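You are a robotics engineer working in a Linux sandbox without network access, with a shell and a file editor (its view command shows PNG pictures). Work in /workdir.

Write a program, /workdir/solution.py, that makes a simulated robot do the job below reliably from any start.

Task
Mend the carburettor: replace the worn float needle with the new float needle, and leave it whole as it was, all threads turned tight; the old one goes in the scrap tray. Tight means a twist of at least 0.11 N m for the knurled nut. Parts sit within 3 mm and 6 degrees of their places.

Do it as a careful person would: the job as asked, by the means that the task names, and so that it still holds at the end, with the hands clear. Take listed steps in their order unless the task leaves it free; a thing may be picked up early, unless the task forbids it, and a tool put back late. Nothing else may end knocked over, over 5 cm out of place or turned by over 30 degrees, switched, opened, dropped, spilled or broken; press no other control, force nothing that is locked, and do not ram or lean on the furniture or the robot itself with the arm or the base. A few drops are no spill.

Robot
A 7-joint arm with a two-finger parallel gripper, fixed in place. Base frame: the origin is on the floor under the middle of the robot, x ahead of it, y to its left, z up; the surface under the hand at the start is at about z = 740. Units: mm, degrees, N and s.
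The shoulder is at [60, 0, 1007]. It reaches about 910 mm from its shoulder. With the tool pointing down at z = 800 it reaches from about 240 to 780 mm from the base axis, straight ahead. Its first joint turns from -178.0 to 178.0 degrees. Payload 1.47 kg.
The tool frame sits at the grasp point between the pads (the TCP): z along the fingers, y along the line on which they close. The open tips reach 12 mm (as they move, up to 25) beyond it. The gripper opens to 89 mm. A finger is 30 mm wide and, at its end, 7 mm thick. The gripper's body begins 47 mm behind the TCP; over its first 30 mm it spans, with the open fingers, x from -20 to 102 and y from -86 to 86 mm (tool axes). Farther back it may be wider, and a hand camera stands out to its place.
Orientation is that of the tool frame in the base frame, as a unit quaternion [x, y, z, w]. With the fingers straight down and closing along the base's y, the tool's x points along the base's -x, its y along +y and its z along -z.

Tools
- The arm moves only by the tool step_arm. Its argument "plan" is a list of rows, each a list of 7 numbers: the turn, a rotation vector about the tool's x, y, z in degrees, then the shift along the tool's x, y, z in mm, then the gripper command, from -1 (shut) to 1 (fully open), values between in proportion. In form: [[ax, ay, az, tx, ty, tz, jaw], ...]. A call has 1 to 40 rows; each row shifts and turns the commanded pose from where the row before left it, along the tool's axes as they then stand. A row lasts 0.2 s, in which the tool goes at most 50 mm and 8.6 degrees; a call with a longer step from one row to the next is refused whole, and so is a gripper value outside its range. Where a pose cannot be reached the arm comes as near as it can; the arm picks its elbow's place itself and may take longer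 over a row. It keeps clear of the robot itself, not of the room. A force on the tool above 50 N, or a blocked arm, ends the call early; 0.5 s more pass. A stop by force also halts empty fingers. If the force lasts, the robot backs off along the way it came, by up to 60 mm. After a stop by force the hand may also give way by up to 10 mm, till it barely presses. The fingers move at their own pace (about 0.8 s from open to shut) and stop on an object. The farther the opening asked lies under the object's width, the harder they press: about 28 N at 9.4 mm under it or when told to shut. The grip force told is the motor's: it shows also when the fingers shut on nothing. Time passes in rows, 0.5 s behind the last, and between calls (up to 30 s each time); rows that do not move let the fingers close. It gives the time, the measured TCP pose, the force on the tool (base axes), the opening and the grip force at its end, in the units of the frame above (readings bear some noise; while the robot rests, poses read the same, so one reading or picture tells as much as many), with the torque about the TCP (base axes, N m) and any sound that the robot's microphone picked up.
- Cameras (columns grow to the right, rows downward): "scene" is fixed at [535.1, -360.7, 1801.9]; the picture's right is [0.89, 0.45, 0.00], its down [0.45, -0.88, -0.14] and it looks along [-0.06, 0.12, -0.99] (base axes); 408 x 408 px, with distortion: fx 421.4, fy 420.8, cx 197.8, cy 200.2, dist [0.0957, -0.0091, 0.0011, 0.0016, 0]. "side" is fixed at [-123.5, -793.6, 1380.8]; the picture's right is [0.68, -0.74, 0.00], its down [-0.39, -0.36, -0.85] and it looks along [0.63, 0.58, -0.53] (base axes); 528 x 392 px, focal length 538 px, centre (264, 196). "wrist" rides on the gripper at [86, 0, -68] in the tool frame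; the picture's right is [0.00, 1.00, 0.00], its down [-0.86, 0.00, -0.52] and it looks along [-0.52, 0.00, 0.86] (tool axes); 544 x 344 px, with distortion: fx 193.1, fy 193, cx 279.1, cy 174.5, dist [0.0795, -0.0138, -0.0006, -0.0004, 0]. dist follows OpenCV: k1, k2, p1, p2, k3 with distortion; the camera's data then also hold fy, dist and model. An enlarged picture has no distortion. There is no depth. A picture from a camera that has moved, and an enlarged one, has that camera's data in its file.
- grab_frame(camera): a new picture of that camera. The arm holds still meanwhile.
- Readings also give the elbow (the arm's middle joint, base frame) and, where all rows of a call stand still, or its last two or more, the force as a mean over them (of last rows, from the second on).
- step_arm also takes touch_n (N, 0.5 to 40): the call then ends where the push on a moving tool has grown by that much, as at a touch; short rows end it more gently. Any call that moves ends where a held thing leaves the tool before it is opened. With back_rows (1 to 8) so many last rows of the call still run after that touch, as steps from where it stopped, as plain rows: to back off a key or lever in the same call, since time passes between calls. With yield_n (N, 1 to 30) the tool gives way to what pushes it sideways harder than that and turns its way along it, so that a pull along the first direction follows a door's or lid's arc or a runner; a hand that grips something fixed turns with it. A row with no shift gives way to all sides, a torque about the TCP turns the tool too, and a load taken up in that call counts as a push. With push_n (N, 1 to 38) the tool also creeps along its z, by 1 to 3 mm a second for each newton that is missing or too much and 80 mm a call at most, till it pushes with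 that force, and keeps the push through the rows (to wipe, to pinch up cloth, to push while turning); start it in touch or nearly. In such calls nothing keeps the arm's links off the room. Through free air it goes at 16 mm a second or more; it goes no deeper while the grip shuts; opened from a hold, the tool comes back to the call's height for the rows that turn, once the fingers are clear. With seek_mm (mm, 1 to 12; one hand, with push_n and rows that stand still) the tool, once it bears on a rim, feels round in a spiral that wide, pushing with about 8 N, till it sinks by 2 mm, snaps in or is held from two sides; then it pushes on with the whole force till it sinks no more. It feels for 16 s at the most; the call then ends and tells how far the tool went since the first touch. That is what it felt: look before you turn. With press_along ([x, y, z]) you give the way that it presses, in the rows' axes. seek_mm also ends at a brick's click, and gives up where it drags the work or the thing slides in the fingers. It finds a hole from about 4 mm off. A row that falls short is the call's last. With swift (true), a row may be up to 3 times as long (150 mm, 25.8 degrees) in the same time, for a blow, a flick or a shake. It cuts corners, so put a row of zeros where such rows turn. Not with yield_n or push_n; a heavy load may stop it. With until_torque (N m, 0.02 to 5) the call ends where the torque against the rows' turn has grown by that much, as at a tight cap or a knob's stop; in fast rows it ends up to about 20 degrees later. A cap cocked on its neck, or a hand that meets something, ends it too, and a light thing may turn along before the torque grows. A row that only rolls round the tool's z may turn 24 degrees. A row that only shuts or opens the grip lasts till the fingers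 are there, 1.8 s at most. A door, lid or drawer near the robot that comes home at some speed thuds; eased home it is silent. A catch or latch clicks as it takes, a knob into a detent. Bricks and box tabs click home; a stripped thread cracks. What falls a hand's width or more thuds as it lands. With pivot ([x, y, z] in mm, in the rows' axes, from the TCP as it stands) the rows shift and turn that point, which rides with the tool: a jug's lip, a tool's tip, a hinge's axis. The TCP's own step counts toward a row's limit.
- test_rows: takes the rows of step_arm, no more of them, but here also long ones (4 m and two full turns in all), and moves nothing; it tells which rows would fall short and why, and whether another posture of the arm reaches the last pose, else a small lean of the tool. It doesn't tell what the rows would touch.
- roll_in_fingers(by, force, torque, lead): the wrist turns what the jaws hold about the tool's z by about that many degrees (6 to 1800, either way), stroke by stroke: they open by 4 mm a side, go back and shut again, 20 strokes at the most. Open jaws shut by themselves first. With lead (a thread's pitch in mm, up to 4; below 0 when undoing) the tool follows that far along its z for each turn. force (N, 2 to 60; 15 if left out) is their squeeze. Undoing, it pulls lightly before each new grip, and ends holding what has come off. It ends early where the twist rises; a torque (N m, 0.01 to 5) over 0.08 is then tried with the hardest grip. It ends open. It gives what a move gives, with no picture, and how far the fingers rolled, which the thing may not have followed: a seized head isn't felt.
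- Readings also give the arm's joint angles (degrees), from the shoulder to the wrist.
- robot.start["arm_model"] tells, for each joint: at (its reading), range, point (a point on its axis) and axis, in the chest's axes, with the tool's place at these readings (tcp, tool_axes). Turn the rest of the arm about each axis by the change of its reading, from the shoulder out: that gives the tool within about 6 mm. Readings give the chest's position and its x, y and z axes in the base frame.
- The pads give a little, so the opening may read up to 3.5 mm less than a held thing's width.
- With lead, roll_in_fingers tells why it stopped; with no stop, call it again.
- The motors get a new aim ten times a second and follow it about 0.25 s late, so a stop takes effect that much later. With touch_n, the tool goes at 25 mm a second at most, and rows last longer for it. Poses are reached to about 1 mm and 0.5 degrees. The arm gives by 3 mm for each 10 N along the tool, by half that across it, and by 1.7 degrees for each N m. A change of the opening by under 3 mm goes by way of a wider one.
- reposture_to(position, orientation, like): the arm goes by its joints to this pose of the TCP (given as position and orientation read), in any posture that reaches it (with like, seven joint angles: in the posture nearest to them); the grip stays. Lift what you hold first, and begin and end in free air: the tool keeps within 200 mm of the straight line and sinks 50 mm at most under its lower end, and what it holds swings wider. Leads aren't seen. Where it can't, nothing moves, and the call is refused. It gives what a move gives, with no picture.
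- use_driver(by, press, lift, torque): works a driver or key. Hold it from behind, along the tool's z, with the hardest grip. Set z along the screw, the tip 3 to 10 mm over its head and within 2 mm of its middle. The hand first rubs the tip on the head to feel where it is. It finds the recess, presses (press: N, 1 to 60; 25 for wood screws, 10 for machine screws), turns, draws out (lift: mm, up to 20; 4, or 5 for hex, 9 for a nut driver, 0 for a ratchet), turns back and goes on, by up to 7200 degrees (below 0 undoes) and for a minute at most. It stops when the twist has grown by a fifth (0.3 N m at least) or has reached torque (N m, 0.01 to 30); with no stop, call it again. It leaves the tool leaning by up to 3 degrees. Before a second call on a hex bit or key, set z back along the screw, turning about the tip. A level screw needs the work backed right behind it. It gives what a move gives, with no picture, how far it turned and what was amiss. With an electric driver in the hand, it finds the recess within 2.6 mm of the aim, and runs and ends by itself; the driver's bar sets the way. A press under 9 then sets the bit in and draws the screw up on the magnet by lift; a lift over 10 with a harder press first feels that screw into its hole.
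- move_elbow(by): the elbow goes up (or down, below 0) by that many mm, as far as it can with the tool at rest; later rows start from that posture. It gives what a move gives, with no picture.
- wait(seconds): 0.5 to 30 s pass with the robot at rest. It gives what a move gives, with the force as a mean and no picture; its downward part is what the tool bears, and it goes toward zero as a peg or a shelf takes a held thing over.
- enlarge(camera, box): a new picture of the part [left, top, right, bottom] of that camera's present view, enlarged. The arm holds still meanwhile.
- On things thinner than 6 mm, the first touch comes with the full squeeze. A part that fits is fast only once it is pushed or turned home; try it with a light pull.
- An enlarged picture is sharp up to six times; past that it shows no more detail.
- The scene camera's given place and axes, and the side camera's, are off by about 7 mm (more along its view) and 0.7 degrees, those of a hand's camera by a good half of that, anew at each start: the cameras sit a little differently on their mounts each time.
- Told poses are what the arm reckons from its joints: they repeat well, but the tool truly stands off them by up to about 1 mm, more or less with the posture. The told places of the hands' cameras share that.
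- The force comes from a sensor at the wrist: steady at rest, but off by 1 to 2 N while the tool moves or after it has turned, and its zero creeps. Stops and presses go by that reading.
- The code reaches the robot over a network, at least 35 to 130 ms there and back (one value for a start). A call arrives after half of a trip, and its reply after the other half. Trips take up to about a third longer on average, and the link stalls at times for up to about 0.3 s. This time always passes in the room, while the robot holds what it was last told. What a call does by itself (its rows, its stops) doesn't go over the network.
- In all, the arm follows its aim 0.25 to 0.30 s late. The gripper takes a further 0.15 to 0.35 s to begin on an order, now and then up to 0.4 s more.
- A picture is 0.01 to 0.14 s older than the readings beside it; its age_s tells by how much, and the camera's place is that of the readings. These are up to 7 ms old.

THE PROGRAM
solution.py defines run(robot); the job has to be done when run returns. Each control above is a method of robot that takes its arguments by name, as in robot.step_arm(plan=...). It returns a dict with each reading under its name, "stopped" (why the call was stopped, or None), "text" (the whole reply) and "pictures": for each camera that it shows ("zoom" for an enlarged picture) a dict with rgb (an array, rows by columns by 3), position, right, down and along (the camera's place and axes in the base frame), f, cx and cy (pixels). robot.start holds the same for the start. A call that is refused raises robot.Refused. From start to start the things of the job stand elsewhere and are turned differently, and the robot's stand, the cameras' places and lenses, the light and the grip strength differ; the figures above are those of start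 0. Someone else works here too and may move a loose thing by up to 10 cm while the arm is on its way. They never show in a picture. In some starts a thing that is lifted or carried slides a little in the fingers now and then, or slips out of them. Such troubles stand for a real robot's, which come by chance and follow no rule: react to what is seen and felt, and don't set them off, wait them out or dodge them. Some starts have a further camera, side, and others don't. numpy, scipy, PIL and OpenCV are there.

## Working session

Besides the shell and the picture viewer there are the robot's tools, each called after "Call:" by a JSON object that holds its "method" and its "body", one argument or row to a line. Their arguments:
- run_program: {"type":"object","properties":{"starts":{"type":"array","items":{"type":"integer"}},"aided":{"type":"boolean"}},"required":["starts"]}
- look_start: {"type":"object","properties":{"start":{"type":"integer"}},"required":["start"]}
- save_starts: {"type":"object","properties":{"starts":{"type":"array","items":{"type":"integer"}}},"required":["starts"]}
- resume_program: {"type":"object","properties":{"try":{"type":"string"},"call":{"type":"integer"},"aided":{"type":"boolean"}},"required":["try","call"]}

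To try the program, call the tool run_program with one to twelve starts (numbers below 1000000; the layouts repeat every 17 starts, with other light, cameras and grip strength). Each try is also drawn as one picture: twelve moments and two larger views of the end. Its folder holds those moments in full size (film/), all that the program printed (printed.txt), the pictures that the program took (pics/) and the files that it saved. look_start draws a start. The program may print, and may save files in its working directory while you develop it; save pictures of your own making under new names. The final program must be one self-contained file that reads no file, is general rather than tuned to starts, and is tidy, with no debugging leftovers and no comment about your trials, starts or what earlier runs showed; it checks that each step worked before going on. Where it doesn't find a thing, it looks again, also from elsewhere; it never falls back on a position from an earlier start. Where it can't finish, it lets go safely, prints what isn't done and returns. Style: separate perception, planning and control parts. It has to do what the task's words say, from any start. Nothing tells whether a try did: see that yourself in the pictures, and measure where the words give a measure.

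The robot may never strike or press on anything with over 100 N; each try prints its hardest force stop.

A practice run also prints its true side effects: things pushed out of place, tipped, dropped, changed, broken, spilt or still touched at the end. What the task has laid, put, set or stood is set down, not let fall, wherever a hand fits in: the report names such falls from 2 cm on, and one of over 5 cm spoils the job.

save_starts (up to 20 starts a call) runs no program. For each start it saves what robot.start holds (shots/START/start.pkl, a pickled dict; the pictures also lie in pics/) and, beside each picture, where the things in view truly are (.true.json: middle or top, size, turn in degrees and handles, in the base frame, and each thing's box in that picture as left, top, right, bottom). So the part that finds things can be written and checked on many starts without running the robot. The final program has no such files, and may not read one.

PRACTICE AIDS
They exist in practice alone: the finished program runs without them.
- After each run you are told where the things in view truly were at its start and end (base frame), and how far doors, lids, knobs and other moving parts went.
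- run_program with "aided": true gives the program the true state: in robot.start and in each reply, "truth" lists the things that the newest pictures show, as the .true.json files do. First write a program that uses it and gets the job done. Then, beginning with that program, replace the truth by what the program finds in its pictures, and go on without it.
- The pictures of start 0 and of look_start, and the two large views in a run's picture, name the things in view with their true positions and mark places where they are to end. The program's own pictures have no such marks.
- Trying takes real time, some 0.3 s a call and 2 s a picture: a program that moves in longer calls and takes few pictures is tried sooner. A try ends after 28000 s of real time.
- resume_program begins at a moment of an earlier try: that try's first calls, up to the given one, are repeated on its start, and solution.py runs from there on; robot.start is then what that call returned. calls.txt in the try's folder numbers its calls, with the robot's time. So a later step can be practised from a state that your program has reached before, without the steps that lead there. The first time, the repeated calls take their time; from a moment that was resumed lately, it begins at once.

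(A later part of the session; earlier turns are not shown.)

Call:
{"method": "run_program", "body": {
  "starts": [285,286,287,288,289,290,291,292,293,294,295,296]
}}

```text
start 285: the program ran to its end; ended at 808 s after 428 calls; force stops 0; side effects: none; picture: runs/052_start285/film.png
truly, at the start (base frame, mm): new float needle middle [487.0, 275.0, 743.0], turned 146.0 degrees; float chamber middle [453.0, 332.0, 829.0], turned -45.0 degrees; knurled nut middle [453.0, 332.0, 854.0], turned -45.0 degrees; carb scrap top [573.0, 170.0, 744.0], turned -45.0 degrees; needle block middle [368.0, 488.0, 750.0], turned -45.0 degrees
truly, at the end (base frame, mm): float chamber middle [453.0, 332.0, 829.0], turned -45.0 degrees; knurled nut middle [453.0, 332.0, 854.0], turned -72.0 degrees; worn float needle middle [573.0, 169.0, 754.0], turned -75.0 degrees; carb scrap top [573.0, 170.0, 744.0], turned -45.0 degrees; needle block middle [368.0, 488.0, 750.0], turned -45.0 degrees; scrap tray middle [573.0, 170.0, 752.0], turned -45.0 degrees; carburettor leaflet middle [803.0, 185.0, 873.0], turned -46.0 degrees

start 286: the program ran to its end; ended at 1011 s after 500 calls; force stops 0; side effects: none; picture: runs/052_start286/film.png
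truly, at the start (base frame, mm): new float needle middle [348.0, 369.0, 743.0], turned -141.0 degrees; float chamber middle [417.0, 297.0, 829.0], turned -45.0 degrees; knurled nut middle [417.0, 297.0, 854.0], turned -45.0 degrees; carb scrap top [537.0, 134.0, 744.0], turned -45.0 degrees; needle block middle [332.0, 453.0, 750.0], turned -45.0 degrees; scrap tray middle [537.0, 134.0, 752.0], turned -45.0 degrees; carburettor leaflet middle [753.0, 152.0, 873.0], turned -46.0 degrees
truly, at the end (base frame, mm): float chamber middle [418.0, 297.0, 829.0], turned -45.0 degrees; knurled nut middle [417.0, 297.0, 854.0], turned 132.0 degrees; worn float needle middle [539.0, 135.0, 754.0], turned -101.0 degrees; carb scrap top [537.0, 134.0, 744.0], turned -45.0 degrees; needle block middle [332.0, 453.0, 750.0], turned -45.0 degrees; scrap tray middle [537.0, 134.0, 752.0], turned -45.0 degrees; carburettor leaflet middle [753.0, 152.0, 873.0], turned -46.0 degrees
Trying again: the arm stopped: stopped in row 12: the held thing left the tool; the commanded pose is now the measured one.
Trying again: the arm stopped: stopped in row 19: the held thing left the tool; the commanded pose is now the measured one.
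Trying again: the arm stopped: stopped in row 7: the held thing left the tool; the commanded pose is now the measured one.
Trying again: the arm stopped: stopped in row 7: the held thing left the tool; the commanded pose is now the measured one.

start 287: the program ran to its end; ended at 682 s after 382 calls; force stops 0; side effects: none; picture: runs/052_start287/film.png
truly, at the start (base frame, mm): new float needle middle [334.0, -54.0, 750.0], turned -119.0 degrees; float chamber middle [405.0, -185.0, 829.0], turned -90.0 degrees; knurled nut middle [405.0, -185.0, 854.0], turned -90.0 degrees; carb scrap top [375.0, -385.0, 744.0], turned -90.0 degrees; carburettor leaflet middle [543.0, -500.0, 873.0], turned -92.0 degrees; scrap tray middle [375.0, -385.0, 752.0], turned -90.0 degrees
truly, at the end (base frame, mm): float chamber middle [405.0, -185.0, 829.0], turned -90.0 degrees; knurled nut middle [405.0, -185.0, 854.0], turned -149.0 degrees; worn float needle middle [374.0, -383.0, 754.0], turned -121.0 degrees; carb scrap top [375.0, -385.0, 744.0], turned -90.0 degrees; needle block middle [455.0, -15.0, 750.0], turned -90.0 degrees; scrap tray middle [375.0, -385.0, 752.0], turned -90.0 degrees; carburettor leaflet middle [543.0, -500.0, 873.0], turned -92.0 degrees

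start 288: the program ran to its end; ended at 619 s after 327 calls; force stops 0; side effects: none; picture: runs/052_start288/film.png
truly, at the start (base frame, mm): new float needle middle [415.0, 378.0, 750.0], turned -26.0 degrees; float chamber middle [559.0, 297.0, 829.0], turned -45.0 degrees; knurled nut middle [559.0, 297.0, 854.0], turned -45.0 degrees; carb scrap top [642.0, 371.0, 744.0], turned 53.0 degrees
truly, at the end (base frame, mm): new float needle middle [570.0, 285.0, 822.0], turned -35.0 degrees; float chamber middle [559.0, 297.0, 829.0], turned -45.0 degrees; knurled nut middle [559.0, 297.0, 854.0], turned 61.0 degrees; carb scrap top [642.0, 371.0, 744.0], turned 53.0 degrees; scrap tray middle [642.0, 371.0, 752.0], turned 53.0 degrees; needle block middle [474.0, 453.0, 750.0], turned -45.0 degrees; carburettor leaflet middle [877.0, 142.0, 873.0], turned -50.0 degrees

start 289: the program ran to its end; ended at 639 s after 352 calls; force stops 0; side effects: none; picture: runs/052_start289/film.png
truly, at the start (base frame, mm): float chamber middle [455.0, -135.0, 829.0], turned -90.0 degrees; knurled nut middle [455.0, -135.0, 854.0], turned -90.0 degrees; carb scrap top [550.0, -158.0, 744.0], turned -91.0 degrees; needle block middle [505.0, 35.0, 750.0], turned -90.0 degrees; scrap tray middle [550.0, -158.0, 752.0], turned -91.0 degrees
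truly, at the end (base frame, mm): float chamber middle [455.0, -134.0, 829.0], turned -90.0 degrees; knurled nut middle [455.0, -135.0, 854.0], turned -13.0 degrees; worn float needle middle [552.0, -157.0, 754.0], turned -121.0 degrees; carb scrap top [550.0, -158.0, 744.0], turned -91.0 degrees; scrap tray middle [550.0, -158.0, 752.0], turned -91.0 degrees; needle block middle [505.0, 35.0, 750.0], turned -90.0 degrees; carburettor leaflet middle [585.0, -465.0, 873.0], turned -93.0 degrees
Trying again: the fingers have not closed on the nut.

start 290: the program ran to its end; ended at 807 s after 411 calls; force stops 0; side effects: none; picture: runs/052_start290/film.png
truly, at the start (base frame, mm): new float needle middle [412.0, 259.0, 743.0], turned -162.0 degrees; float chamber middle [453.0, 332.0, 829.0], turned -45.0 degrees; knurled nut middle [453.0, 332.0, 854.0], turned -45.0 degrees; carb scrap top [573.0, 170.0, 744.0], turned -45.0 degrees; scrap tray middle [573.0, 170.0, 752.0], turned -45.0 degrees; needle block middle [368.0, 488.0, 750.0], turned -45.0 degrees; carburettor leaflet middle [794.0, 172.0, 873.0], turned -45.0 degrees
truly, at the end (base frame, mm): float chamber middle [453.0, 332.0, 829.0], turned -46.0 degrees; knurled nut middle [453.0, 332.0, 854.0], turned -109.0 degrees; worn float needle middle [575.0, 173.0, 754.0], turned -75.0 degrees; carb scrap top [573.0, 170.0, 744.0], turned -45.0 degrees; needle block middle [368.0, 488.0, 750.0], turned -45.0 degrees; scrap tray middle [573.0, 170.0, 752.0], turned -45.0 degrees; carburettor leaflet middle [794.0, 172.0, 873.0], turned -45.0 degrees
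Trying again: the arm stopped: stopped in row 8: the held thing left the tool; the commanded pose is now the measured one.

start 291: the program ran to its end; ended at 763 s after 388 calls; force stops 0; side effects: none; picture: runs/052_start291/film.png
truly, at the start (base frame, mm): new float needle middle [459.0, 144.0, 743.0], turned 106.0 degrees; float chamber middle [455.0, -85.0, 829.0], turned -90.0 degrees; knurled nut middle [455.0, -85.0, 854.0], turned -90.0 degrees; carb scrap top [425.0, -285.0, 744.0], turned -90.0 degrees; scrap tray middle [425.0, -285.0, 752.0], turned -90.0 degrees; carburettor leaflet middle [597.0, -386.0, 873.0], turned -91.0 degrees
truly, at the end (base frame, mm): float chamber middle [455.0, -85.0, 829.0], turned -90.0 degrees; knurled nut middle [455.0, -85.0, 854.0], turned -111.0 degrees; worn float needle middle [425.0, -285.0, 754.0], turned -121.0 degrees; carb scrap top [425.0, -285.0, 744.0], turned -90.0 degrees; needle block middle [505.0, 85.0, 750.0], turned -90.0 degrees; scrap tray middle [425.0, -285.0, 752.0], turned -90.0 degrees; carburettor leaflet middle [597.0, -386.0, 873.0], turned -91.0 degrees
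Trying again: the fingers have not closed on the chamber.

start 292: the program ran to its end; ended at 654 s after 329 calls; force stops 0; side effects: none; picture: runs/052_start292/film.png
truly, at the start (base frame, mm): float chamber middle [523.0, 191.0, 829.0], turned -45.0 degrees; knurled nut middle [523.0, 191.0, 854.0], turned -45.0 degrees; carb scrap top [578.0, 289.0, 744.0], turned 62.0 degrees; needle block middle [438.0, 346.0, 750.0], turned -45.0 degrees
truly, at the end (base frame, mm): float chamber middle [523.0, 190.0, 829.0], turned -45.0 degrees; knurled nut middle [523.0, 191.0, 854.0], turned -50.0 degrees; worn float needle middle [576.0, 287.0, 754.0], turned -88.0 degrees; carb scrap top [578.0, 289.0, 744.0], turned 62.0 degrees; scrap tray middle [578.0, 289.0, 752.0], turned 62.0 degrees; needle block middle [438.0, 346.0, 750.0], turned -45.0 degrees; carburettor leaflet middle [804.0, -32.0, 873.0], turned -62.0 degrees

start 293: the program ran to its end; ended at 834 s after 472 calls; force stops 0; side effects: none; picture: runs/052_start293/film.png
truly, at the start (base frame, mm): new float needle middle [414.0, -184.0, 743.0], turned -89.0 degrees; float chamber middle [455.0, -85.0, 829.0], turned -90.0 degrees; knurled nut middle [455.0, -85.0, 854.0], turned -90.0 degrees; carb scrap top [425.0, -285.0, 744.0], turned -90.0 degrees; needle block middle [505.0, 85.0, 750.0], turned -90.0 degrees
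truly, at the end (base frame, mm): new float needle middle [455.0, -101.0, 822.0], turned -44.0 degrees; twin float middle [455.0, -86.0, 824.0], turned -90.0 degrees; float chamber middle [435.0, -10.0, 788.0], turned -110.0 degrees; knurled nut middle [560.0, -69.0, 747.0], turned -107.0 degrees; worn float needle middle [428.0, -285.0, 754.0], turned -120.0 degrees; carb scrap top [425.0, -285.0, 744.0], turned -90.0 degrees; needle block middle [505.0, 85.0, 750.0], turned -90.0 degrees; scrap tray middle [425.0, -285.0, 752.0], turned -90.0 degrees
Trying again: the arm stopped: stopped in row 13: the held thing left the tool; the commanded pose is now the measured one.
Stopped: the chamber is nowhere to be seen. Not done: put the chamber back; screw the nut tight.

start 294: the program ran to its end; ended at 695 s after 358 calls; force stops 0; side effects: none; picture: runs/052_start294/film.png
truly, at the start (base frame, mm): new float needle middle [540.0, -18.0, 750.0], turned -9.0 degrees; float chamber middle [405.0, -185.0, 829.0], turned -90.0 degrees; knurled nut middle [405.0, -185.0, 854.0], turned -90.0 degrees; carb scrap top [375.0, -385.0, 744.0], turned -90.0 degrees; scrap tray middle [375.0, -385.0, 752.0], turned -90.0 degrees; needle block middle [455.0, -15.0, 750.0], turned -90.0 degrees; carburettor leaflet middle [541.0, -519.0, 873.0], turned -90.0 degrees
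truly, at the end (base frame, mm): float chamber middle [405.0, -185.0, 829.0], turned -90.0 degrees; knurled nut middle [405.0, -185.0, 854.0], turned -152.0 degrees; worn float needle middle [378.0, -384.0, 754.0], turned -121.0 degrees; carb scrap top [375.0, -385.0, 744.0], turned -90.0 degrees; needle block middle [455.0, -15.0, 750.0], turned -90.0 degrees; scrap tray middle [375.0, -385.0, 752.0], turned -90.0 degrees; carburettor leaflet middle [541.0, -519.0, 873.0], turned -90.0 degrees
Trying again: the arm stopped: stopped in row 7: the held thing left the tool; the commanded pose is now the measured one.

start 295: the program ran to its end; ended at 614 s after 329 calls; force stops 0; side effects: none; picture: runs/052_start295/film.png
truly, at the start (base frame, mm): new float needle middle [437.0, 229.0, 750.0], turned -99.0 degrees; float chamber middle [488.0, 297.0, 829.0], turned -45.0 degrees; knurled nut middle [488.0, 297.0, 854.0], turned -45.0 degrees; carb scrap top [608.0, 134.0, 744.0], turned -45.0 degrees
truly, at the end (base frame, mm): float chamber middle [487.0, 297.0, 829.0], turned -45.0 degrees; knurled nut middle [488.0, 297.0, 854.0], turned -82.0 degrees; worn float needle middle [608.0, 135.0, 754.0], turned -75.0 degrees; carb scrap top [608.0, 134.0, 744.0], turned -45.0 degrees; needle block middle [403.0, 453.0, 750.0], turned -45.0 degrees; scrap tray middle [608.0, 134.0, 752.0], turned -45.0 degrees; carburettor leaflet middle [822.0, 152.0, 873.0], turned -45.0 degrees

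start 296: the program ran to its end; ended at 827 s after 424 calls; force stops 0; side effects: none; picture: runs/052_start296/film.png
truly, at the start (base frame, mm): float chamber middle [453.0, 262.0, 829.0], turned -45.0 degrees; knurled nut middle [453.0, 262.0, 854.0], turned -45.0 degrees; carb scrap top [516.0, 362.0, 744.0], turned -138.0 degrees; needle block middle [368.0, 417.0, 750.0], turned -45.0 degrees
truly, at the end (base frame, mm): float chamber middle [453.0, 262.0, 829.0], turned -45.0 degrees; knurled nut middle [453.0, 262.0, 854.0], turned -22.0 degrees; worn float needle middle [517.0, 360.0, 754.0], turned 12.0 degrees; carb scrap top [516.0, 362.0, 744.0], turned -138.0 degrees; scrap tray middle [516.0, 362.0, 752.0], turned -138.0 degrees; needle block middle [368.0, 417.0, 750.0], turned -45.0 degrees; carburettor leaflet middle [729.0, 145.0, 873.0], turned -46.0 degrees
```

View /workdir/runs/052_start293/film.png

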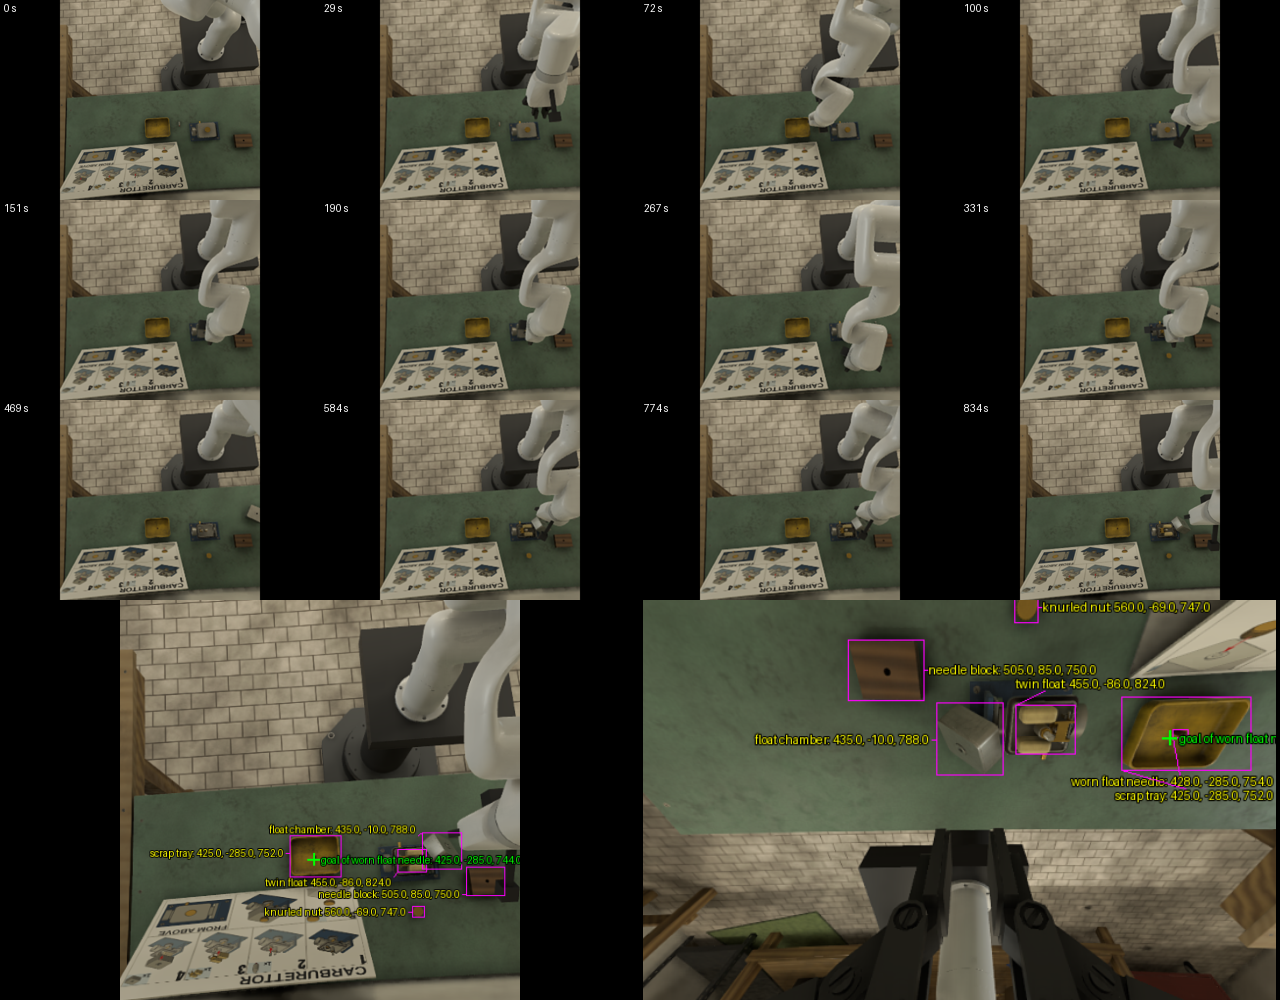

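```bash
cd /workdir && ls runs/052_start293 runs/052_start293/pics | tail -50 && tail -70 runs/052_start293/calls.txt | cut -c1-160
```

```text
471_zoom.json
471_zoom.png
472_zoom.json
472_zoom.png
473_zoom.json
473_zoom.png
477_zoom.json
477_zoom.png
481_zoom.json
481_zoom.png
485_zoom.json
485_zoom.png
490_zoom.json
490_zoom.png
494_zoom.json
494_zoom.png
496_wrist.json
496_wrist.png
497_zoom.json
497_zoom.png
498_zoom.json
498_zoom.png
500_zoom.json
500_zoom.png
501_zoom.json
501_zoom.png
502_zoom.json
502_zoom.png
503_zoom.json
503_zoom.png
505_zoom.json
505_zoom.png
506_zoom.json
506_zoom.png
507_zoom.json
507_zoom.png
508_zoom.json
508_zoom.png
510_zoom.json
510_zoom.png
512_zoom.json
512_zoom.png
514_zoom.json
514_zoom.png
517_zoom.json
517_zoom.png
519_zoom.json
519_zoom.png
521_zoom.json
521_zoom.png
403 717.1 s enlarge
404 724.7 s step_arm
405 724.8 s enlarge
406 731.1 s step_arm
407 731.2 s enlarge
408 736.7 s step_arm
409 736.7 s enlarge
410 740.4 s step_arm
411 740.4 s enlarge
412 746.1 s step_arm
413 746.2 s grab_frame
414 746.6 s enlarge
415 746.8 s enlarge
416 748.4 s step_arm
417 748.5 s enlarge
418 748.5 s enlarge
419 748.6 s enlarge
420 748.7 s enlarge
421 750.5 s step_arm
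422 750.8 s enlarge
423 750.8 s enlarge
424 750.9 s enlarge
425 750.9 s enlarge
426 756.4 s step_arm
427 757.3 s move_elbow
428 758.2 s move_elbow
429 758.3 s enlarge
430 760.6 s step_arm
431 761.5 s move_elbow
432 762.4 s move_elbow
433 762.4 s enlarge
434 767.3 s step_arm
435 768.2 s move_elbow
436 769.1 s move_elbow
437 769.2 s enlarge
438 773.7 s step_arm
439 774.6 s move_elbow
440 775.5 s move_elbow
441 775.5 s enlarge
442 780.8 s step_arm
443 781.7 s move_elbow
444 782.6 s move_elbow
445 782.6 s enlarge
446 787.5 s step_arm
447 787.6 s grab_frame
448 788.0 s enlarge
449 788.1 s enlarge
450 790.0 s step_arm
451 790.0 s enlarge
452 790.1 s enlarge
453 790.1 s enlarge
454 790.2 s enlarge
455 792.0 s step_arm
456 792.1 s enlarge
457 792.1 s enlarge
458 792.2 s enlarge
459 792.2 s enlarge
460 797.9 s step_arm
461 797.9 s enlarge
462 806.0 s step_arm
463 806.1 s enlarge
464 811.3 s step_arm
465 811.3 s enlarge
466 818.9 s step_arm
467 818.9 s enlarge
468 828.0 s step_arm
469 828.0 s enlarge
470 831.7 s step_arm
471 831.8 s enlarge
472 833.8 s step_arm
```

```bash
cd /workdir && cat src/52_scout.py
```

```text
Guess = namedtuple("Guess", "pose radius exact", defaults=(22.0, False))


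class Scout:
    """Moves the hand camera about to find things, and notes them in the room."""
    FAINT = 0.38        # the least support with which a part counts as seen

    def __init__(self, arm, eyes, room, pilot):
        self.arm, self.eyes, self.room, self.pilot = arm, eyes, room, pilot

    # ---- The first survey ----

    def survey(self):
        """Finds the bench and everything that stands on it."""
        for guess in self.carburettor_guesses():
            for hand in islice(overlooks(self.room, self.eyes.mount, place_of(guess), yaw_of(guess) + 90), 1):
                self.pilot.swing_to(hand)
                if self.note_furniture():
                    self.eyes.calibrate()
                    self.note_furniture()
                    self.note_loose_furniture()
                    self.room.put(NEW_NEEDLE, self.spot(NEW_NEEDLE, 1)[0].pose, 8)
                    self.feel_floor()
                    self.measure_carburettor()
                    return True
        raise Trouble("the carburettor is nowhere to be seen")

    def carburettor_guesses(self):
        """Its likeliest places in the first pictures, then places all round the robot."""
        matches = [Plan([view], SHOULDER, 750, 5).search(CARB.shape, all_round())[0] for view in self.eyes.first_views]
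        yield from (match.pose for match in sorted(matches, key=lambda match: -match.score))
        for azimuth in (0, 50, -50, 100, -100, 145, -145):
            yield upright((*SHOULDER[:2], BENCH), azimuth) @ upright((470, 0, 0), -90)

    def note_furniture(self):
        """Notes what the camera sees from high up; tells whether the carburettor is among it."""
        room, view = self.room, self.eyes.picture()
        plan = Plan([view], place_of(view.pose), 600, 4)
        carb = plan.search(CARB.shape, all_round(step=10))[0]
        if carb.score < 0.3:
            return False
        room.bench, room.half_width = plan.bench()
        room.bench = room.bench @ shift(x=carry(inverse(room.bench), place_of(carb.pose))[0])
        room.put(WALL, room.bench @ shift(y=room.half_width), 4)
        leaflet = plan.footprint(LEAFLET.corners, all_round(step=3, span=180), room.on_bench(plan.points(BENCH), 60))
        if leaflet.score > 0.2:
            room.put(LEAFLET, leaflet.pose, 6)
        self.note_carburettor(self.sharpen(CARB, carb.pose), 3)
        return True

    def note_loose_furniture(self):
        """Notes the tray and the block, which somebody may have moved; gives those that it sees."""
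        room, view = self.room, self.eyes.picture()
        plan = Plan([view], place_of(view.pose), 500, 4)
        matches = {thing: plan.search(thing.shape, attitudes_of(thing, UPRIGHT), room.floor,
                                      allowed=room.on_bench(plan.points(room.floor), 20))[0] for thing in (TRAY, BLOCK)}
        seen = [thing for thing, match in matches.items() if match.score > 0.35]
        for thing in seen:
            room.put(thing, self.sharpen(thing, matches[thing].pose), 3)
        return seen

    def sharpen(self, thing, pose):
        """A thing's pose from an enlarged picture, starting from a rough one, or from the last if that is close."""
        view = self.eyes.close_up(carry(pose, thing.middle), thing.radius + 20)
        last = self.room.poses.get(thing, UPRIGHT)
        starts = [pose, at_height(last, pose[2, 3])] if distance(last, pose) < 40 else [pose]
        return likeliest(fit_outline([(view, thing.shape)], start, (9, 9, 0, 0, 0, 10)) for start in starts).pose

    def note_carburettor(self, pose, margin):
        self.room.put(CARB, pose, margin)
        for part in (*PLATES, WORN_NEEDLE, FLOAT, CHAMBER, NUT):
            self.room.put(part, self.room.home(part), margin)

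    def feel_floor(self):
        """Touches the bench, to know its height in the arm's own reckoning."""
        self.arm.set_opening(20)
        reach = tip_reach(20)
        places = (hand_pose(carry(place, (0, 0, reach + 6)), yaw_of(self.room.bench) + 90)
                  for place in free_places(self.room, NUT, UPRIGHT)[::12])
        self.pilot.travel(hand for hand in places if self.room.allows(hand, 20, caution=2.5))
        if not self.arm.feel(shift(z=-12) @ self.arm.aim, 2.0, 1.0):
            raise Mishap("the bench is not where it was seen")
        self.room.floor = self.arm.pose[2, 3] - reach
        self.arm.go(shift(z=26) @ self.arm.aim)

    def measure_carburettor(self):
        pose = at_height(self.room.poses[CARB], self.room.floor)
        top = carry(self.room.home(CHAMBER), box((-35, 35), (-29, 29), [35]))
        views = [view for yaw in (0, 90, 180) for view in self.look(top, 70, yaw_of(pose) + yaw, [CARB, CHAMBER, NUT])]
        fit = fit_outline([(view, CARB.shape) for view in views], pose, (5, 5, 0.5, 0, 0, 4))
        if fit.support < 0.35:
            raise Mishap("the carburettor does not look as it should")
        self.note_carburettor(fit.pose, 1)

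    # ---- Finding a loose part ----

    def look(self, points, radius, yaw, ignore, earlier=()):
        """The earlier pictures, and a close one of the points from the new free side that is nearest to a yaw."""
        hands = (hand for hand in vantages(self.room, self.eyes.mount, points, 165, yaw, self.arm.opening, ignore)
                 if all(angle_between(hand, view.hand) > 12 for view in earlier))
        return [*earlier, self.eyes.close_up(points.mean(0), radius)] if self.pilot.try_travel(hands) else earlier

    def look_twice(self, thing, middle, radius):
        """Close pictures of a part's place from two sides."""
        points = middle + 0.3 * thing.radius * box((-1, 1), (-1, 1), [0])
        ignore = [other for other, solids in self.room.obstacles.items()
                  if other is thing or any(solid.heights(points).max(0).min() < 2 for solid in solids)]
        views = self.look(points, radius, self.arm.yaw, ignore)
        return views and self.look(points, radius, self.arm.yaw + np.copysign(90, self.arm.joints[6]), ignore, views)

    def overlook(self, point):
        """Takes the camera high over a point; tells whether it could."""
        return self.pilot.try_travel(overlooks(self.room, self.eyes.mount, point, yaw_of(self.room.poses[CARB]) + 90))

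    def spot(self, thing, count):
        """The likeliest places of a part, as the camera sees them from high up, past wide and narrow fingers."""
        room, eye = self.room, place_of(self.arm.pose @ self.eyes.mount)
        below = at_height(shift(*eye) @ turn("z", self.arm.yaw), room.floor)
        tiles = []
        for opening in (FULL_OPENING, 20):
            self.arm.set_opening(opening)
            tiles += [self.eyes.close_up(point, 125) for point in carry(below, box((-105, 105), (-170, 170), [0]))]
        plan = Plan(tiles, eye, 340, max(1.1, thing.radius / 12))
        points = plan.points(room.floor + 6)
        allowed = room.on_bench(points, thing.radius / 2) & room.in_sight(eye, points, [thing])
        attitudes = [attitude for rest in thing.rests for attitude in attitudes_of(thing, rest, 30)]
        return plan.search(thing.shape, attitudes, room.floor, count, 2 * thing.radius, allowed)

    def inspect(self, thing, guess, follow=True):
        """Looks closely round a place where the part may be; and again, if it shows at the edge of the pictures."""
        room, middle = self.room, carry(guess.pose, thing.middle)
        floor, ground, _, bears = room.ground(thing, guess.pose)
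        room.put(thing, guess.pose, 8)
        views = self.look_twice(thing, middle + (0, 0, 3), thing.radius + guess.radius)
        if not views:
            return MISS
        for view in views if ground == "blue" else ():
            view.cover(room.overhangs())

        def free(points):
            return bears(points) & (room.distances(points, [thing]) > -1)

        def credible(fit):
            if thing in NEEDLES and room.at_home(thing, fit.pose):
                return is_seat_filled(views, room.home(thing))
            is_screw = thing in NEEDLES and ground == "blue" and is_upright(fit.pose)
            return not is_screw and is_plausible(views, thing, fit.pose)

        fits = confirm(views, thing, guess.pose) if ground == "grey" and guess.exact else []
        if not any(map(credible, fits)):
            crooked = ground == "grey" and thing.period
            fits = askew(views, thing, guess.pose) if crooked else recognise(
                views, thing, middle, floor, ground, free, guess.radius)
        fit = likeliest(filter(credible, fits))
        off_centre = fit.support > 0.35 and np.linalg.norm(carry(fit.pose, thing.middle)[:2] - middle[:2]) > 35
        return self.inspect(thing, Guess(fit.pose), False) if off_centre and follow else fit

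    def guesses(self, thing):
        """Where the part was last, its likeliest places all over the bench, and the tops of other things."""
        room = self.room
        points = list(carry(room.poses[CARB], [(0, -20, 0), (150, -60, 0), (-200, 0, 0), (-40, 110, 0), (60, -130, 0)]))
        if thing in room.poses:
            points.insert(0, place_of(room.poses[thing]))
            yield Guess(room.poses[thing], exact=True)
        for count, point in enumerate(points):
            room.remove(thing)
            if self.overlook(point):
                self.note_loose_furniture()
                yield from (Guess(match.pose) for match in self.spot(thing, 3) if match.score > 0.3)
            if count == 0:
                yield Guess(room.home(thing), exact=True)
                yield from (Guess(at_height(ledge.pose, ledge.height), 45) for ledge in room.ledges(thing))

    def locate(self, thing):
        """Where a part is now.  The longer the search, the fainter the likeness may be; a decoy is the last choice."""
        room, best, last = self.room, MISS, self.room.poses.get(thing, UPRIGHT)
        for count, guess in enumerate(self.guesses(thing)):
            fit = self.inspect(thing, guess)
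            if fit.support > self.FAINT and room.is_decoy(thing, fit.pose):
                fit = Fit(fit.pose, self.FAINT)
            best = likeliest([best, fit])
            if best.support > max(0.47 - 0.006 * count, self.FAINT):
                break
        if best.support < self.FAINT:
            raise Trouble(f"the {thing.name} is nowhere to be seen")
        room.hazards.clear()
        room.put(thing, room.seated(thing, way_round(thing, best.pose, last)))
        return room.poses[thing]

    def locate_tray(self):
        room = self.room
        points = [(0, -20, 0), (200, -40, 0), (-40, 110, 0), (-200, 0, 0)]
        for point in [place_of(room.poses.get(TRAY, room.poses[CARB])), *carry(room.poses[CARB], points)]:
            if self.overlook(point) and TRAY in self.note_loose_furniture():
                return room.poses[TRAY]
        raise Trouble("the scrap tray is nowhere to be seen")
```

```bash
cd /workdir && cat src/22_shapes.py src/24_things.py src/32_outline.py
```

```text
# What the cameras look for: convex solids and flat marks, each with a cue and a material.  A cue weighs
# the logarithms of red, green and blue so that the sum is higher inside the outline than outside; ANY
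# takes every edge.  A material's tint is the logarithm of red and of blue over green, less the bench's.
WARM, RED, BLUE = (5, 0, -5), (12, -12, 0), (-5, 0, 5)
DARK, LIGHT, ANY = (-1.5, -1.5, -1.5), (1.5, 1.5, 1.5), (0, 0, 0)
BENCH_TINT = (-0.15, -0.22)
TINTS = dict(bench=(0, 0), blue=(-0.02, 0.33), grey=(0.2, 0.06), cream=(0.27, -0.19), brass=(0.39, -0.64),
             brown=(0.46, -0.18), red=(0.9, 0.1))
Solid = namedtuple("Solid", "corners cue material facing", defaults=(None, 0))


def mark(corners, cue, facing=1, material=None):
    """A flat outline that shows only from above (facing 1) or only from below (-1)."""
    return Solid(corners, cue, material, facing)


def moved(pose, solids):
    return [solid._replace(corners=carry(pose, solid.corners)) for solid in solids]


def mirrored(solids):
    return solids + [solid._replace(corners=solid.corners * (1, -1, 1)) for solid in solids]


def against(ground, solids):
    """The solids as they show before a ground: where a colour gives no cue there, any edge has to do."""
    def stands_out(solid):
        return ground == "bench" or solid.material == "red" or ground == "grey" and solid.cue == WARM

    return [solid if solid.cue is None or stands_out(solid) else
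            solid._replace(cue=ANY, material=None if solid.material == ground else solid.material) for solid in solids]


def finger_shape(opening, cue=None):
    half, tip = opening / 2, tip_reach(opening)

    def slab(width, inner, outer, start, end, radius):
        flat = rounded((-width, width), (tip - start, tip - end), (half + inner, half + outer), radius, 4)
        return flat[:, [0, 2, 1]]

    return mirrored([Solid(slab(14.5, 0, 2.5, 33, 1.4, 2.2), cue), Solid(slab(16, 2, 6.9, 35, 0.7, 2.7), cue),
                     Solid(slab(8, 6, 13.9, 45, 10.7, 1), cue), Solid(slab(17, -2, 30, 70, 29, 1), None)])


def needle_shape(cue, body, tip):
    return [Solid(lathed((0.9, 0), (2.7, 2.8)), cue, tip),
            Solid(lathed((2.7, 2.8), (3.5, 4.4), (3.5, 16.8), (2.0, 17.7)), cue, body),
            Solid(lathed((2.0, 17.7), (2.0, 20.1)), cue, body)]


NUT_SHAPE = [Solid(lathed((10.7, 4.2), (10.7, 13.2), (10.2, 14)), WARM, "brass"),
             Solid(lathed((8.3, 0), (8.3, 4.2)), WARM, "brass"),
             mark(lathed((10.2, 14)), ANY), mark(lathed((3, 0)), DARK, -1)]
CHAMBER_TOP = [mark(rounded((-35, 35), (-29, 29), (33.1,), 7), ANY, material="grey")]
CHAMBER_SHAPE = [Solid(rounded((-35, 35), (-29, 29), (0, 33.1), 7), ANY, "grey"), *CHAMBER_TOP,
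                 mark(lathed((7.5, 35)), ANY), mark(rounded((-33, 33), (-27, 27), (0,), 5.5), DARK, -1)]
FLOAT_SHAPE = mirrored([Solid(pebble((-24.7, 9), (8.1, 22.5), (0.2, 23.8), 4.3), WARM, "cream"),
                        Solid(box((6.4, 26.3), (8.1, 10), (20.6, 22.7)), WARM, "brass"),
                        Solid(box((24.3, 26.3), (8.1, 10), (8.3, 22.7)), WARM)]) + [
    Solid(box((10.9, 21.3), (-9, 9), (21.1, 22.1)), WARM, "brass"),
    Solid(lathed((1.2, -16), (1.2, 16), at=(25.3, 8.3), count=12)[:, [0, 2, 1]], LIGHT)]
NEW_NEEDLE_SHAPE = needle_shape(RED, "grey", "red") + [mark(lathed((3.5, 16.8)), LIGHT), mark(lathed((2, 20.1)), ANY)]
WORN_NEEDLE_SHAPE = needle_shape(RED, "brown", "brown")
BODY_SHAPE = [Solid(box((-74.5, 54.7), (-40, 40), (0, 6)), BLUE, "blue"),
              Solid(box((-55.3, -50.3), (-30, 30), (5, 66)), BLUE),
              Solid(box((-50, 52), (-18, 18), (32, 68)), None, "grey"),
              Solid(rounded((-37, 37), (-31, 31), (66, 72), 7), None)]
CARB_SHAPE = BODY_SHAPE + moved(shift(z=72), CHAMBER_TOP) + moved(shift(z=107), NUT_SHAPE)

# How the hand may hold a part.  A grip has the hand's pose in the part's frame, the openings when shut and
# open, and a rank, lowest first.  A pinch is a line of the part along which the fingers can close, and the
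# points of its sides that they can take.
Grip = namedtuple("Grip", "frame width gap rank", defaults=(0,))
Pinch = namedtuple("Pinch", "axis width points")


@dataclass(eq=False)
class Thing:
    name: str
    bulk: list                  # convex solids that the hand keeps clear of
    shape: list = ()
    period: float = 180.0       # a turn about its z by this much leaves it the same; 0 if it is round
    tumbles: tuple = ()         # turns from upright after which it can also rest
    lean: float = 18.0          # how far it may lean when it is let go
    grips: tuple = ()           # for taking it off the carburettor and fitting it
    pinches: tuple = ()         # for any other move
    home: np.ndarray = None     # its place on the carburettor
    berth: tuple = (-140, -20)  # about where it is laid by: along the bench from the carburettor, far from the edge
    draw: float = 30.0          # how far it rises to come clear of that place
    posts: float = 0.0          # how high over the bench the open fingers land there
    lid: tuple = None           # a plain patch of its top: half length and width, the radius of a boss in it, height
    ledge: tuple = None         # height and material of its top, on which a loose part can lie

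    @cached_property
    def corners(self):
        return np.vstack(self.bulk)

    @cached_property
    def middle(self):
        return (self.corners.min(0) + self.corners.max(0)) / 2

    @cached_property
    def radius(self):
        return float(np.linalg.norm(self.corners - self.middle, axis=1).max())

    def resting(self, attitude):
        """Its pose on a point of a level surface when it is turned like this."""
        spin = rigid(attitude[:3, :3])
        return shift(*-carry(spin, self.middle)[:2], -carry(spin, self.corners)[:, 2].min()) @ spin

    @cached_property
    def rests(self):
        return [UPRIGHT] + [self.resting(tumble) for tumble in self.tumbles]

    def leanings(self, rest):
        """A rest, then poses on an edge from which the part settles into that rest."""
        leans = product("xy", (self.lean, -self.lean)) if self.lean else ()
        return [rest] + [self.resting(turn(axis, angle) @ rest) for axis, angle in leans]

    def twins(self, pose, step=15):
        """The poses that cannot be told from this one; a round thing's lie `step` apart."""
        return [pose @ turn("z", angle) for angle in np.arange(0, 360, self.period or step)]


def from_above(position, yaws, width, gap, rank=0):
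    return [Grip(hand_pose(position, yaw), width, gap, rank) for yaw in yaws]


X, Y, Z = np.eye(3)
ON_SIDE, ON_END, ON_HEAD = turn("x", 90), turn("y", 90), turn("y", 180)

NUT = Thing("nut", [lathed((11, 0), (11, 14), count=12)], NUT_SHAPE, 0, (ON_END, ON_HEAD),
            grips=from_above((0, 0, 27), [0], 22, 34), home=shift(z=107), berth=(-20, 90), draw=20, lid=(4, 4, 0, 14),
            pinches=[Pinch(Y, 22, [(0, 0, 9), (0, 0, 6)]), Pinch(Z, 14, [(0, 0, 7)])])
CHAMBER = Thing("chamber", [box((-35, 35), (-29, 29), (0, 33.1)), lathed((7.5, 33), (7.5, 35), count=8)],
                CHAMBER_SHAPE, 180, (ON_SIDE, ON_END, ON_HEAD),
                grips=from_above((0, 0, 29), [0, 180], 58, 74) + from_above((0, 0, 26), [90, -90], 70, 84, 1),
                home=shift(z=72), draw=60, lid=(30, 24, 13, 33.1), ledge=(33.1, "grey"),
                pinches=[Pinch(Y, 58, [(0, 0, z) for z in (17, 26, 8)]),
                         Pinch(X, 70, [(0, 0, z) for z in (17, 26, 8)])])
FLOAT = Thing("float", [box((-24.7, 26.5), (-22.5, 22.5), (0, 24))], FLOAT_SHAPE, 360,
              (ON_SIDE, turn("x", -90), ON_END, turn("y", -90), ON_HEAD),
              grips=from_above((-6, 0, 33), [0, 180], 45, 57), home=shift(z=72), berth=(-30, -70), draw=60,
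              pinches=[Pinch(Y, 45, [(x, 0, 12) for x in (-7, 2, -17)]),
                       Pinch(X, 51, [(0.8, 0, 15)]), Pinch(Z, 24, [(-8, y, 12) for y in (-16, 16)])])
NEW_NEEDLE = Thing("new needle", [lathed((3.5, 0), (3.5, 20), count=12)], NEW_NEEDLE_SHAPE, 0, (ON_END,), 0,
                   grips=from_above((8, 0, 36.5), [0], 7, 20) + from_above((8, 0, 36.5), [180], 7, 20, 1),
                   home=shift(16.1, 0, 72), posts=84,
                   pinches=[Pinch(Y, 7, [(0, 0, z) for z in (14, 10, 6)]), Pinch(Z, 20, [(0, 0, 10)])])
WORN_NEEDLE = replace(NEW_NEEDLE, name="worn needle", shape=WORN_NEEDLE_SHAPE)
NEEDLES = (NEW_NEEDLE, WORN_NEEDLE)

CARB = Thing("carburettor", [box((-75, 55), (-40, 40), (0, 6)), box((-56, -40), (-31, 31), (0, 67)),
                             box((-45, 52), (-19, 19), (30, 69)), box((-13, 13), (-13, 13), (0, 32)),
                             box((11, 21), (-43, 0), (51, 62)), box((-23, -13), (-31, 0), (44, 54)),
                             box((-38, 38), (-32, 32), (64, 72)), *walls((30.5, 37), (24.5, 31), (72, 77.5)),
                             lathed((5.5, 72), (5.5, 101), (3, 114), count=8),
                             lathed((5.8, 72), (5.8, 80), at=(16.1, 0), count=8),
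                             box((21, 30), (11, 14), (72, 84)), box((21, 30), (-14, -11), (72, 84))],
             CARB_SHAPE, 360, ledge=(72, "grey"))
PLATES = [Thing("strip of the foot plate", [box((-x, x), (-y, y), (0, 6))], home=shift(*middle), ledge=(6, "blue"))
          for middle, x, y in (((0, -27), 55, 13), ((0, 27), 55, 13), ((-65, 0), 10, 40))]
BLOCK = Thing("needle block", [box((-35, 35), (-28, 28), (0, 20))],
              [Solid(box((-35, 35), (-28, 28), (0, 20)), RED, "brown")], ledge=(20, "brown"))
TRAY = Thing("scrap tray", [*walls((47, 55), (35, 43), (0, 25)), box((-50, 50), (-38, 38), (0, 4))],
             [Solid(rounded((-55, 55), (-42.5, 42.5), (25,), 13), WARM, "brass")], ledge=(4, "brass"))
LEAFLET = Thing("leaflet", [np.array([[x, y, z] for x in (-210, 210) for y, z in ((-97, 0), (97, 0), (0, 266))])])
WALL = Thing("wall", [box((-2000, 2000), (0, 300), (0, 1500))])


# ---- Fitting the outline of a known shape ------------------------------------------------------------

Fit = namedtuple("Fit", "pose support")
MISS = Fit(None, 0.0)
Rim = namedtuple("Rim", "view points pixels normals cues weights")


def likeliest(fits):
    return max(fits, key=lambda fit: fit.support, default=MISS)


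def may_cover(solid, other):
    """Whether the other solid can hide a part of this one's outline."""
    above = (solid.facing * other.corners[:, 2]).min() >= solid.facing * solid.corners[0, 2]
    return other is not solid and not other.facing and above


def rim_of(view, solids, pose, spacing=5.0):
    """Visible points on the outlines of the solids, with their pixels and outward normals."""
    placed = [carry(pose, solid.corners) for solid in solids]
    drawn = [view.project(corners) for corners in placed]
    masks = [view.mask([pixels]) for pixels in drawn]
    eye = carry(inverse(pose), place_of(view.pose))
    found = [(np.zeros((0, 3)), np.zeros((0, 2)), np.zeros((0, 2)), np.zeros((0, 3)), np.zeros((0, 1)))]
    for solid, corners, pixels in zip(solids, placed, drawn):
        towards = eye - solid.corners[0]
        if solid.cue is None or solid.facing and solid.facing * towards[2] < 0.3 * np.linalg.norm(towards):
            continue
        order = cv2.convexHull(pixels.astype(np.float32), returnPoints=False)[:, 0]
        ring, flat = corners[np.r_[order, order[0]]], pixels[np.r_[order, order[0]]]
        edges = np.diff(flat, axis=0)
        lengths = np.linalg.norm(edges, axis=1) + 1e-9
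        ends = np.cumsum(lengths)
        marks = np.linspace(0, ends[-1], int(np.clip(ends[-1] / spacing, 16, 160)), endpoint=False) + 1e-3
        edge = np.searchsorted(ends, marks)
        share = (1 - (ends[edge] - marks) / lengths[edge])[:, None]
        points = ring[edge] * (1 - share) + ring[edge + 1] * share
        at = view.project(points)
        normals = edges[edge, ::-1] * (1, -1) / lengths[edge, None]
        normals *= np.sign(((at - at.mean(0)) * normals).sum())
        seen = view.shows(at, 2) & ~view.lookup(view.hidden, at)
        for other, mask in zip(solids, masks):
            if may_cover(solid, other):
                seen &= ~view.lookup(mask, at + 1.5 * normals)
        found.append((points[seen], at[seen], normals[seen], np.tile(solid.cue, (seen.sum(), 1)),
                      np.full((seen.sum(), 1), len(marks) ** -0.5)))
    return Rim(view, *map(np.vstack, zip(*found)))


def edge_strength(rim, reach, width):
    """For each rim point and each pixel along its normal: how well an edge of its kind shows (0 to 1)."""
    pad = int(3 * width) + 1
    offsets = np.arange(-reach - pad, reach + pad + 1)
    at = (rim.pixels[:, None] + offsets[:, None] * rim.normals[:, None]).astype(np.float32)
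    colours = cv2.remap(rim.view.logs, at[..., 0], at[..., 1], cv2.INTER_LINEAR, borderMode=cv2.BORDER_REPLICATE)
    taps = np.arange(-pad, pad + 1)
    kernel = -taps * np.exp(-0.5 * (taps / width) ** 2)
    steps = cv2.filter2D(colours, -1, (2 * kernel / np.abs(kernel).sum())[None])[:, pad:-pad]
    signed = np.einsum("nmc,nc->nm", steps, rim.cues)
    unsigned = np.linalg.norm(steps + 3 * (steps - steps.mean(2, keepdims=True)), axis=2) * 3
    strength = np.maximum(np.where(rim.cues.any(1)[:, None], signed, unsigned), 0)
    return strength / (1 + strength)


def fit_outline(sights, pose, spread, axes=np.eye(3)):
    """Moves a shape till its outline lies on edges of the pictures.

    sights are pairs of a view and solids; spread is how far the pose may be off along and about the axes.
    """
    spread = np.array(spread, float)
    random = np.random.default_rng(0)
    total = np.zeros(6)

    def nudge(amounts):
        step = amounts * spread
        spin = Rotation.from_rotvec(axes @ step[3:], degrees=True).as_matrix()
        return rigid(spin, place_of(pose) + axes @ step[:3] - spin @ place_of(pose))

    for scale in (1.0, 0.5, 0.2, 0.0, 0.0, 0.0):
        rims = [rim for rim in (rim_of(view, solids, pose) for view, solids in sights) if len(rim.points)]
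        if not rims:
            return Fit(pose, 0.0)
        slopes = np.vstack([np.column_stack([
            ((rim.view.project(carry(nudge(0.01 * unit), rim.points)) - rim.pixels) * rim.normals).sum(1) / 0.01
            for unit in np.eye(6)]) for rim in rims])
        reach = int(np.clip(scale * np.linalg.norm(slopes, axis=1).max(), 4, 90))
        strength = np.vstack([edge_strength(rim, reach, max(1.0, reach / 14)) for rim in rims])
        rows = np.arange(len(slopes))
        if scale:
            step = np.zeros(6)
            for size in scale * np.array([1.0, 0.4, 0.15]):
                tries = step + np.vstack([np.zeros(6), random.uniform(-size, size, (1200, 6))]) * (spread > 0)
                columns = np.clip(np.rint(tries @ slopes.T).astype(int) + reach, 0, 2 * reach)
                scores = strength[rows, columns].mean(1) - 0.01 * ((total + tries) ** 2).sum(1)
                step = tries[scores.argmax()]
        else:
            peak = 1 + (strength * np.exp(-0.5 * (np.arange(-reach, reach + 1) / 4) ** 2))[:, 1:-1].argmax(1)
            left, middle, right = (strength[rows, peak + k] for k in (-1, 0, 1))
            gaps = peak - reach + np.clip((right - left) / np.maximum(4 * middle - 2 * left - 2 * right, 1e-6), -1, 1)
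            weighted = slopes.T * (middle ** 2 / (1 + gaps ** 2))
            step = np.linalg.solve(weighted @ slopes + 2 * np.eye(6), weighted @ gaps - 2 * total)
        pose = nudge(step) @ pose
        total += step
    weights = np.vstack([rim.weights for rim in rims])[:, 0]
    return Fit(pose, float(np.average(strength[:, reach - 1:reach + 2].max(1), weights=weights)))


def attitudes_of(thing, rest, step=15):
    """The ways in which a thing can be turned while it rests like this."""
    span = thing.period or step if abs(rest[2, 2]) > 0.9 else 360
    return all_round(rest, step, span)


def recognise(views, thing, near, floor, ground, free, radius):
    """The thing's likely poses at rest close to a point; their support counts colours and edges."""
    plan = Plan(views, near, radius + 2 * thing.radius, thing.radius / 22, ground)
    shape, allowed, matches = against(ground, thing.shape), free(plan.points(floor + 2)), []
    for rest in thing.rests:
        matches += plan.search(shape, attitudes_of(thing, rest), floor, 2, thing.radius, allowed)
        if abs(rest[2, 2]) < 0.9:
            flipped = [thing.resting(turn("z", 180) @ match.pose) for match in matches[-2:]]
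            matches += plan.search(shape, flipped, floor, 2, thing.radius, allowed)
    if thing is NEW_NEEDLE and ground == "grey":        # only its tip has a colour: every heading has to be tried
        matches += [plan.search(shape, [lying], floor, allowed=allowed)[0] for lying in all_round(thing.rests[1])]
    slack = 2 + thing.radius / 15
    for match in matches:
        if match.score > 0.15:
            fit = fit_outline([(view, shape) for view in views], match.pose, (slack, slack, 0.2, 0, 0, 10))
            yield Fit(fit.pose, (match.score + fit.support) / 2)


def confirm(views, thing, pose):
    """The thing's pose by its edges alone, where it is expected on another thing, in a list; or none."""
    lean = 3 if thing.period else 0
    fit = fit_outline([(view, against("grey", thing.shape)) for view in views], pose, (3, 3, 2, lean, lean, lean))
    return [Fit(fit.pose, fit.support + 0.1)] if fit.support > 0.42 else []


def askew(views, thing, pose):
    """The likeliest poses of a big part that lies crookedly on the carburettor, or hangs slantwise on its stud."""
    middle = shift(*thing.middle)
    sights = [(view, moved(inverse(middle), against("grey", thing.shape))) for view in views]
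    starts = [shift(z=6) @ attitude for attitude in attitudes_of(thing, UPRIGHT)]
    for heading, (out, rise, lean), yaw in product(range(0, 360, 45), ((9, 10, 17), (24, 2, 33)), (-24, 0, 24)):
        starts.append(turn("z", heading) @ shift(out, 0, rise) @ turn("y", lean) @ turn("z", yaw - heading))
    fits = [fit_outline(sights, pose @ middle @ start, (10, 10, 6, 10, 10, 12)) for start in starts]
    for rough in sorted(fits, key=lambda fit: -fit.support)[:3]:
        fit = fit_outline(sights, rough.pose, (3, 3, 3, 5, 5, 3))
        yield Fit(fit.pose @ inverse(middle), fit.support + 0.08)


def share_of(material, views, thing, pose):
    """How much of what is made of a material in a part shows that material's tint."""
    tints = []
    for view in views:
        inside = view.mask(view.project(carry(pose, solid.corners)) for solid in thing.shape
                           if solid.material == material)
        tints += list(view.materials[inside & ~view.hidden, list(TINTS).index(material)])
    return sum(tints) / max(len(tints), 1)


def is_plausible(views, thing, pose):
    """The float is cream.  Nut and chamber are plain on top; their hollow sides and the bowl are full of edges."""
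    if not thing.lid:
        return thing is not FLOAT or share_of("cream", views, thing, pose) > 0.35
    length, width, boss, top = thing.lid
    x, y = np.mgrid[-length:length + 1, -width:width + 1]
    doubt = 0.0
    for view, (height, facing) in product(views, ((top, 1), (0, -1))):
        towards = carry(inverse(pose), place_of(view.pose)) - (0, 0, height)
        if facing * towards[2] > 0.1 * np.linalg.norm(towards):
            smooth = cv2.blur(view.logs[..., :2].mean(2), (max(3, int(view.pixels_per_mm(place_of(pose)))),) * 2)
            shades = view.lookup(smooth, view.project(carry(pose, np.dstack([x, y, np.full(x.shape, height)]))))
            slopes = np.hypot(*np.gradient(shades))
            doubt += facing * ((slopes[np.hypot(x, y) >= boss] > 0.035).mean() - 0.22)
    return doubt <= 0


def is_seat_filled(views, seat):
    """Whether a needle stands in the seat: its head then hides a part of the seat's brass ring."""
    steps = []
    for view in views:
        ring = view.project(carry(seat, lathed((4.6, 8), count=48)))
        warmth = view.lookup(view.logs[..., 1] - view.logs[..., 2], ring)
        hidden, near = (view.lookup(view.mask([view.project(carry(seat, lathed((radius, 12), (radius, 17))))]), ring)
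                        for radius in (2.7, 4.5))
        if hidden.any() and not near.all():
            steps.append(np.median(warmth[~near]) - np.median(warmth[hidden]))
    return bool(steps) and np.mean(steps) > 0.22


def slide_in_hand(view, thing, pose):
    """How far a held part has slid between the pads from where it should be, in the tool's axes."""
    axes = view.hand[:3, :3]
    near, far = (fit_outline([(view, thing.shape)], shift(*depth * axes[:, 2]) @ pose, (8, 0, 8, 0, 0, 0), axes)
                 for depth in (0, 14))
    fit = far if far.support > near.support + 0.07 else near
    return (place_of(fit.pose) - place_of(pose)) @ axes * (fit.support > 0.3)


def tip_astray(view, pose):
    """How far the new needle's red tip shows from where it would at this pose."""
    tip, body = (view.mask([view.project(carry(pose, solid.corners))]) for solid in NEW_NEEDLE.shape[:2])
    red = ((view.materials[..., list(TINTS).index("red")] > 0.5) & ~view.hidden).astype(np.uint8)
    expected, seen = np.argwhere(tip & ~body), np.argwhere(cv2.morphologyEx(red, cv2.MORPH_OPEN, np.ones((3, 3))))
    if not len(seen) or not len(expected):
        return np.inf
    return float(abs(np.median(seen[:, 0]) - np.median(expected[:, 0]))) / view.pixels_per_mm(place_of(pose))


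def way_round(thing, pose, last):
    """Of the poses that look like this one, the one that comes of the last by sliding, or by rolling on its way."""
    way = turn("z", bearing(place_of(pose) - place_of(last)))
    rolls = [way @ turn("y", angle) @ inverse(way) @ last for angle in (0, 90, 180, 270)]
    rolled = max(rolls, key=lambda roll: round(3 * roll[:3, 2] @ pose[:3, 2]))
    return min(thing.twins(pose, 360), key=lambda twin: angle_between(twin, rolled))
```

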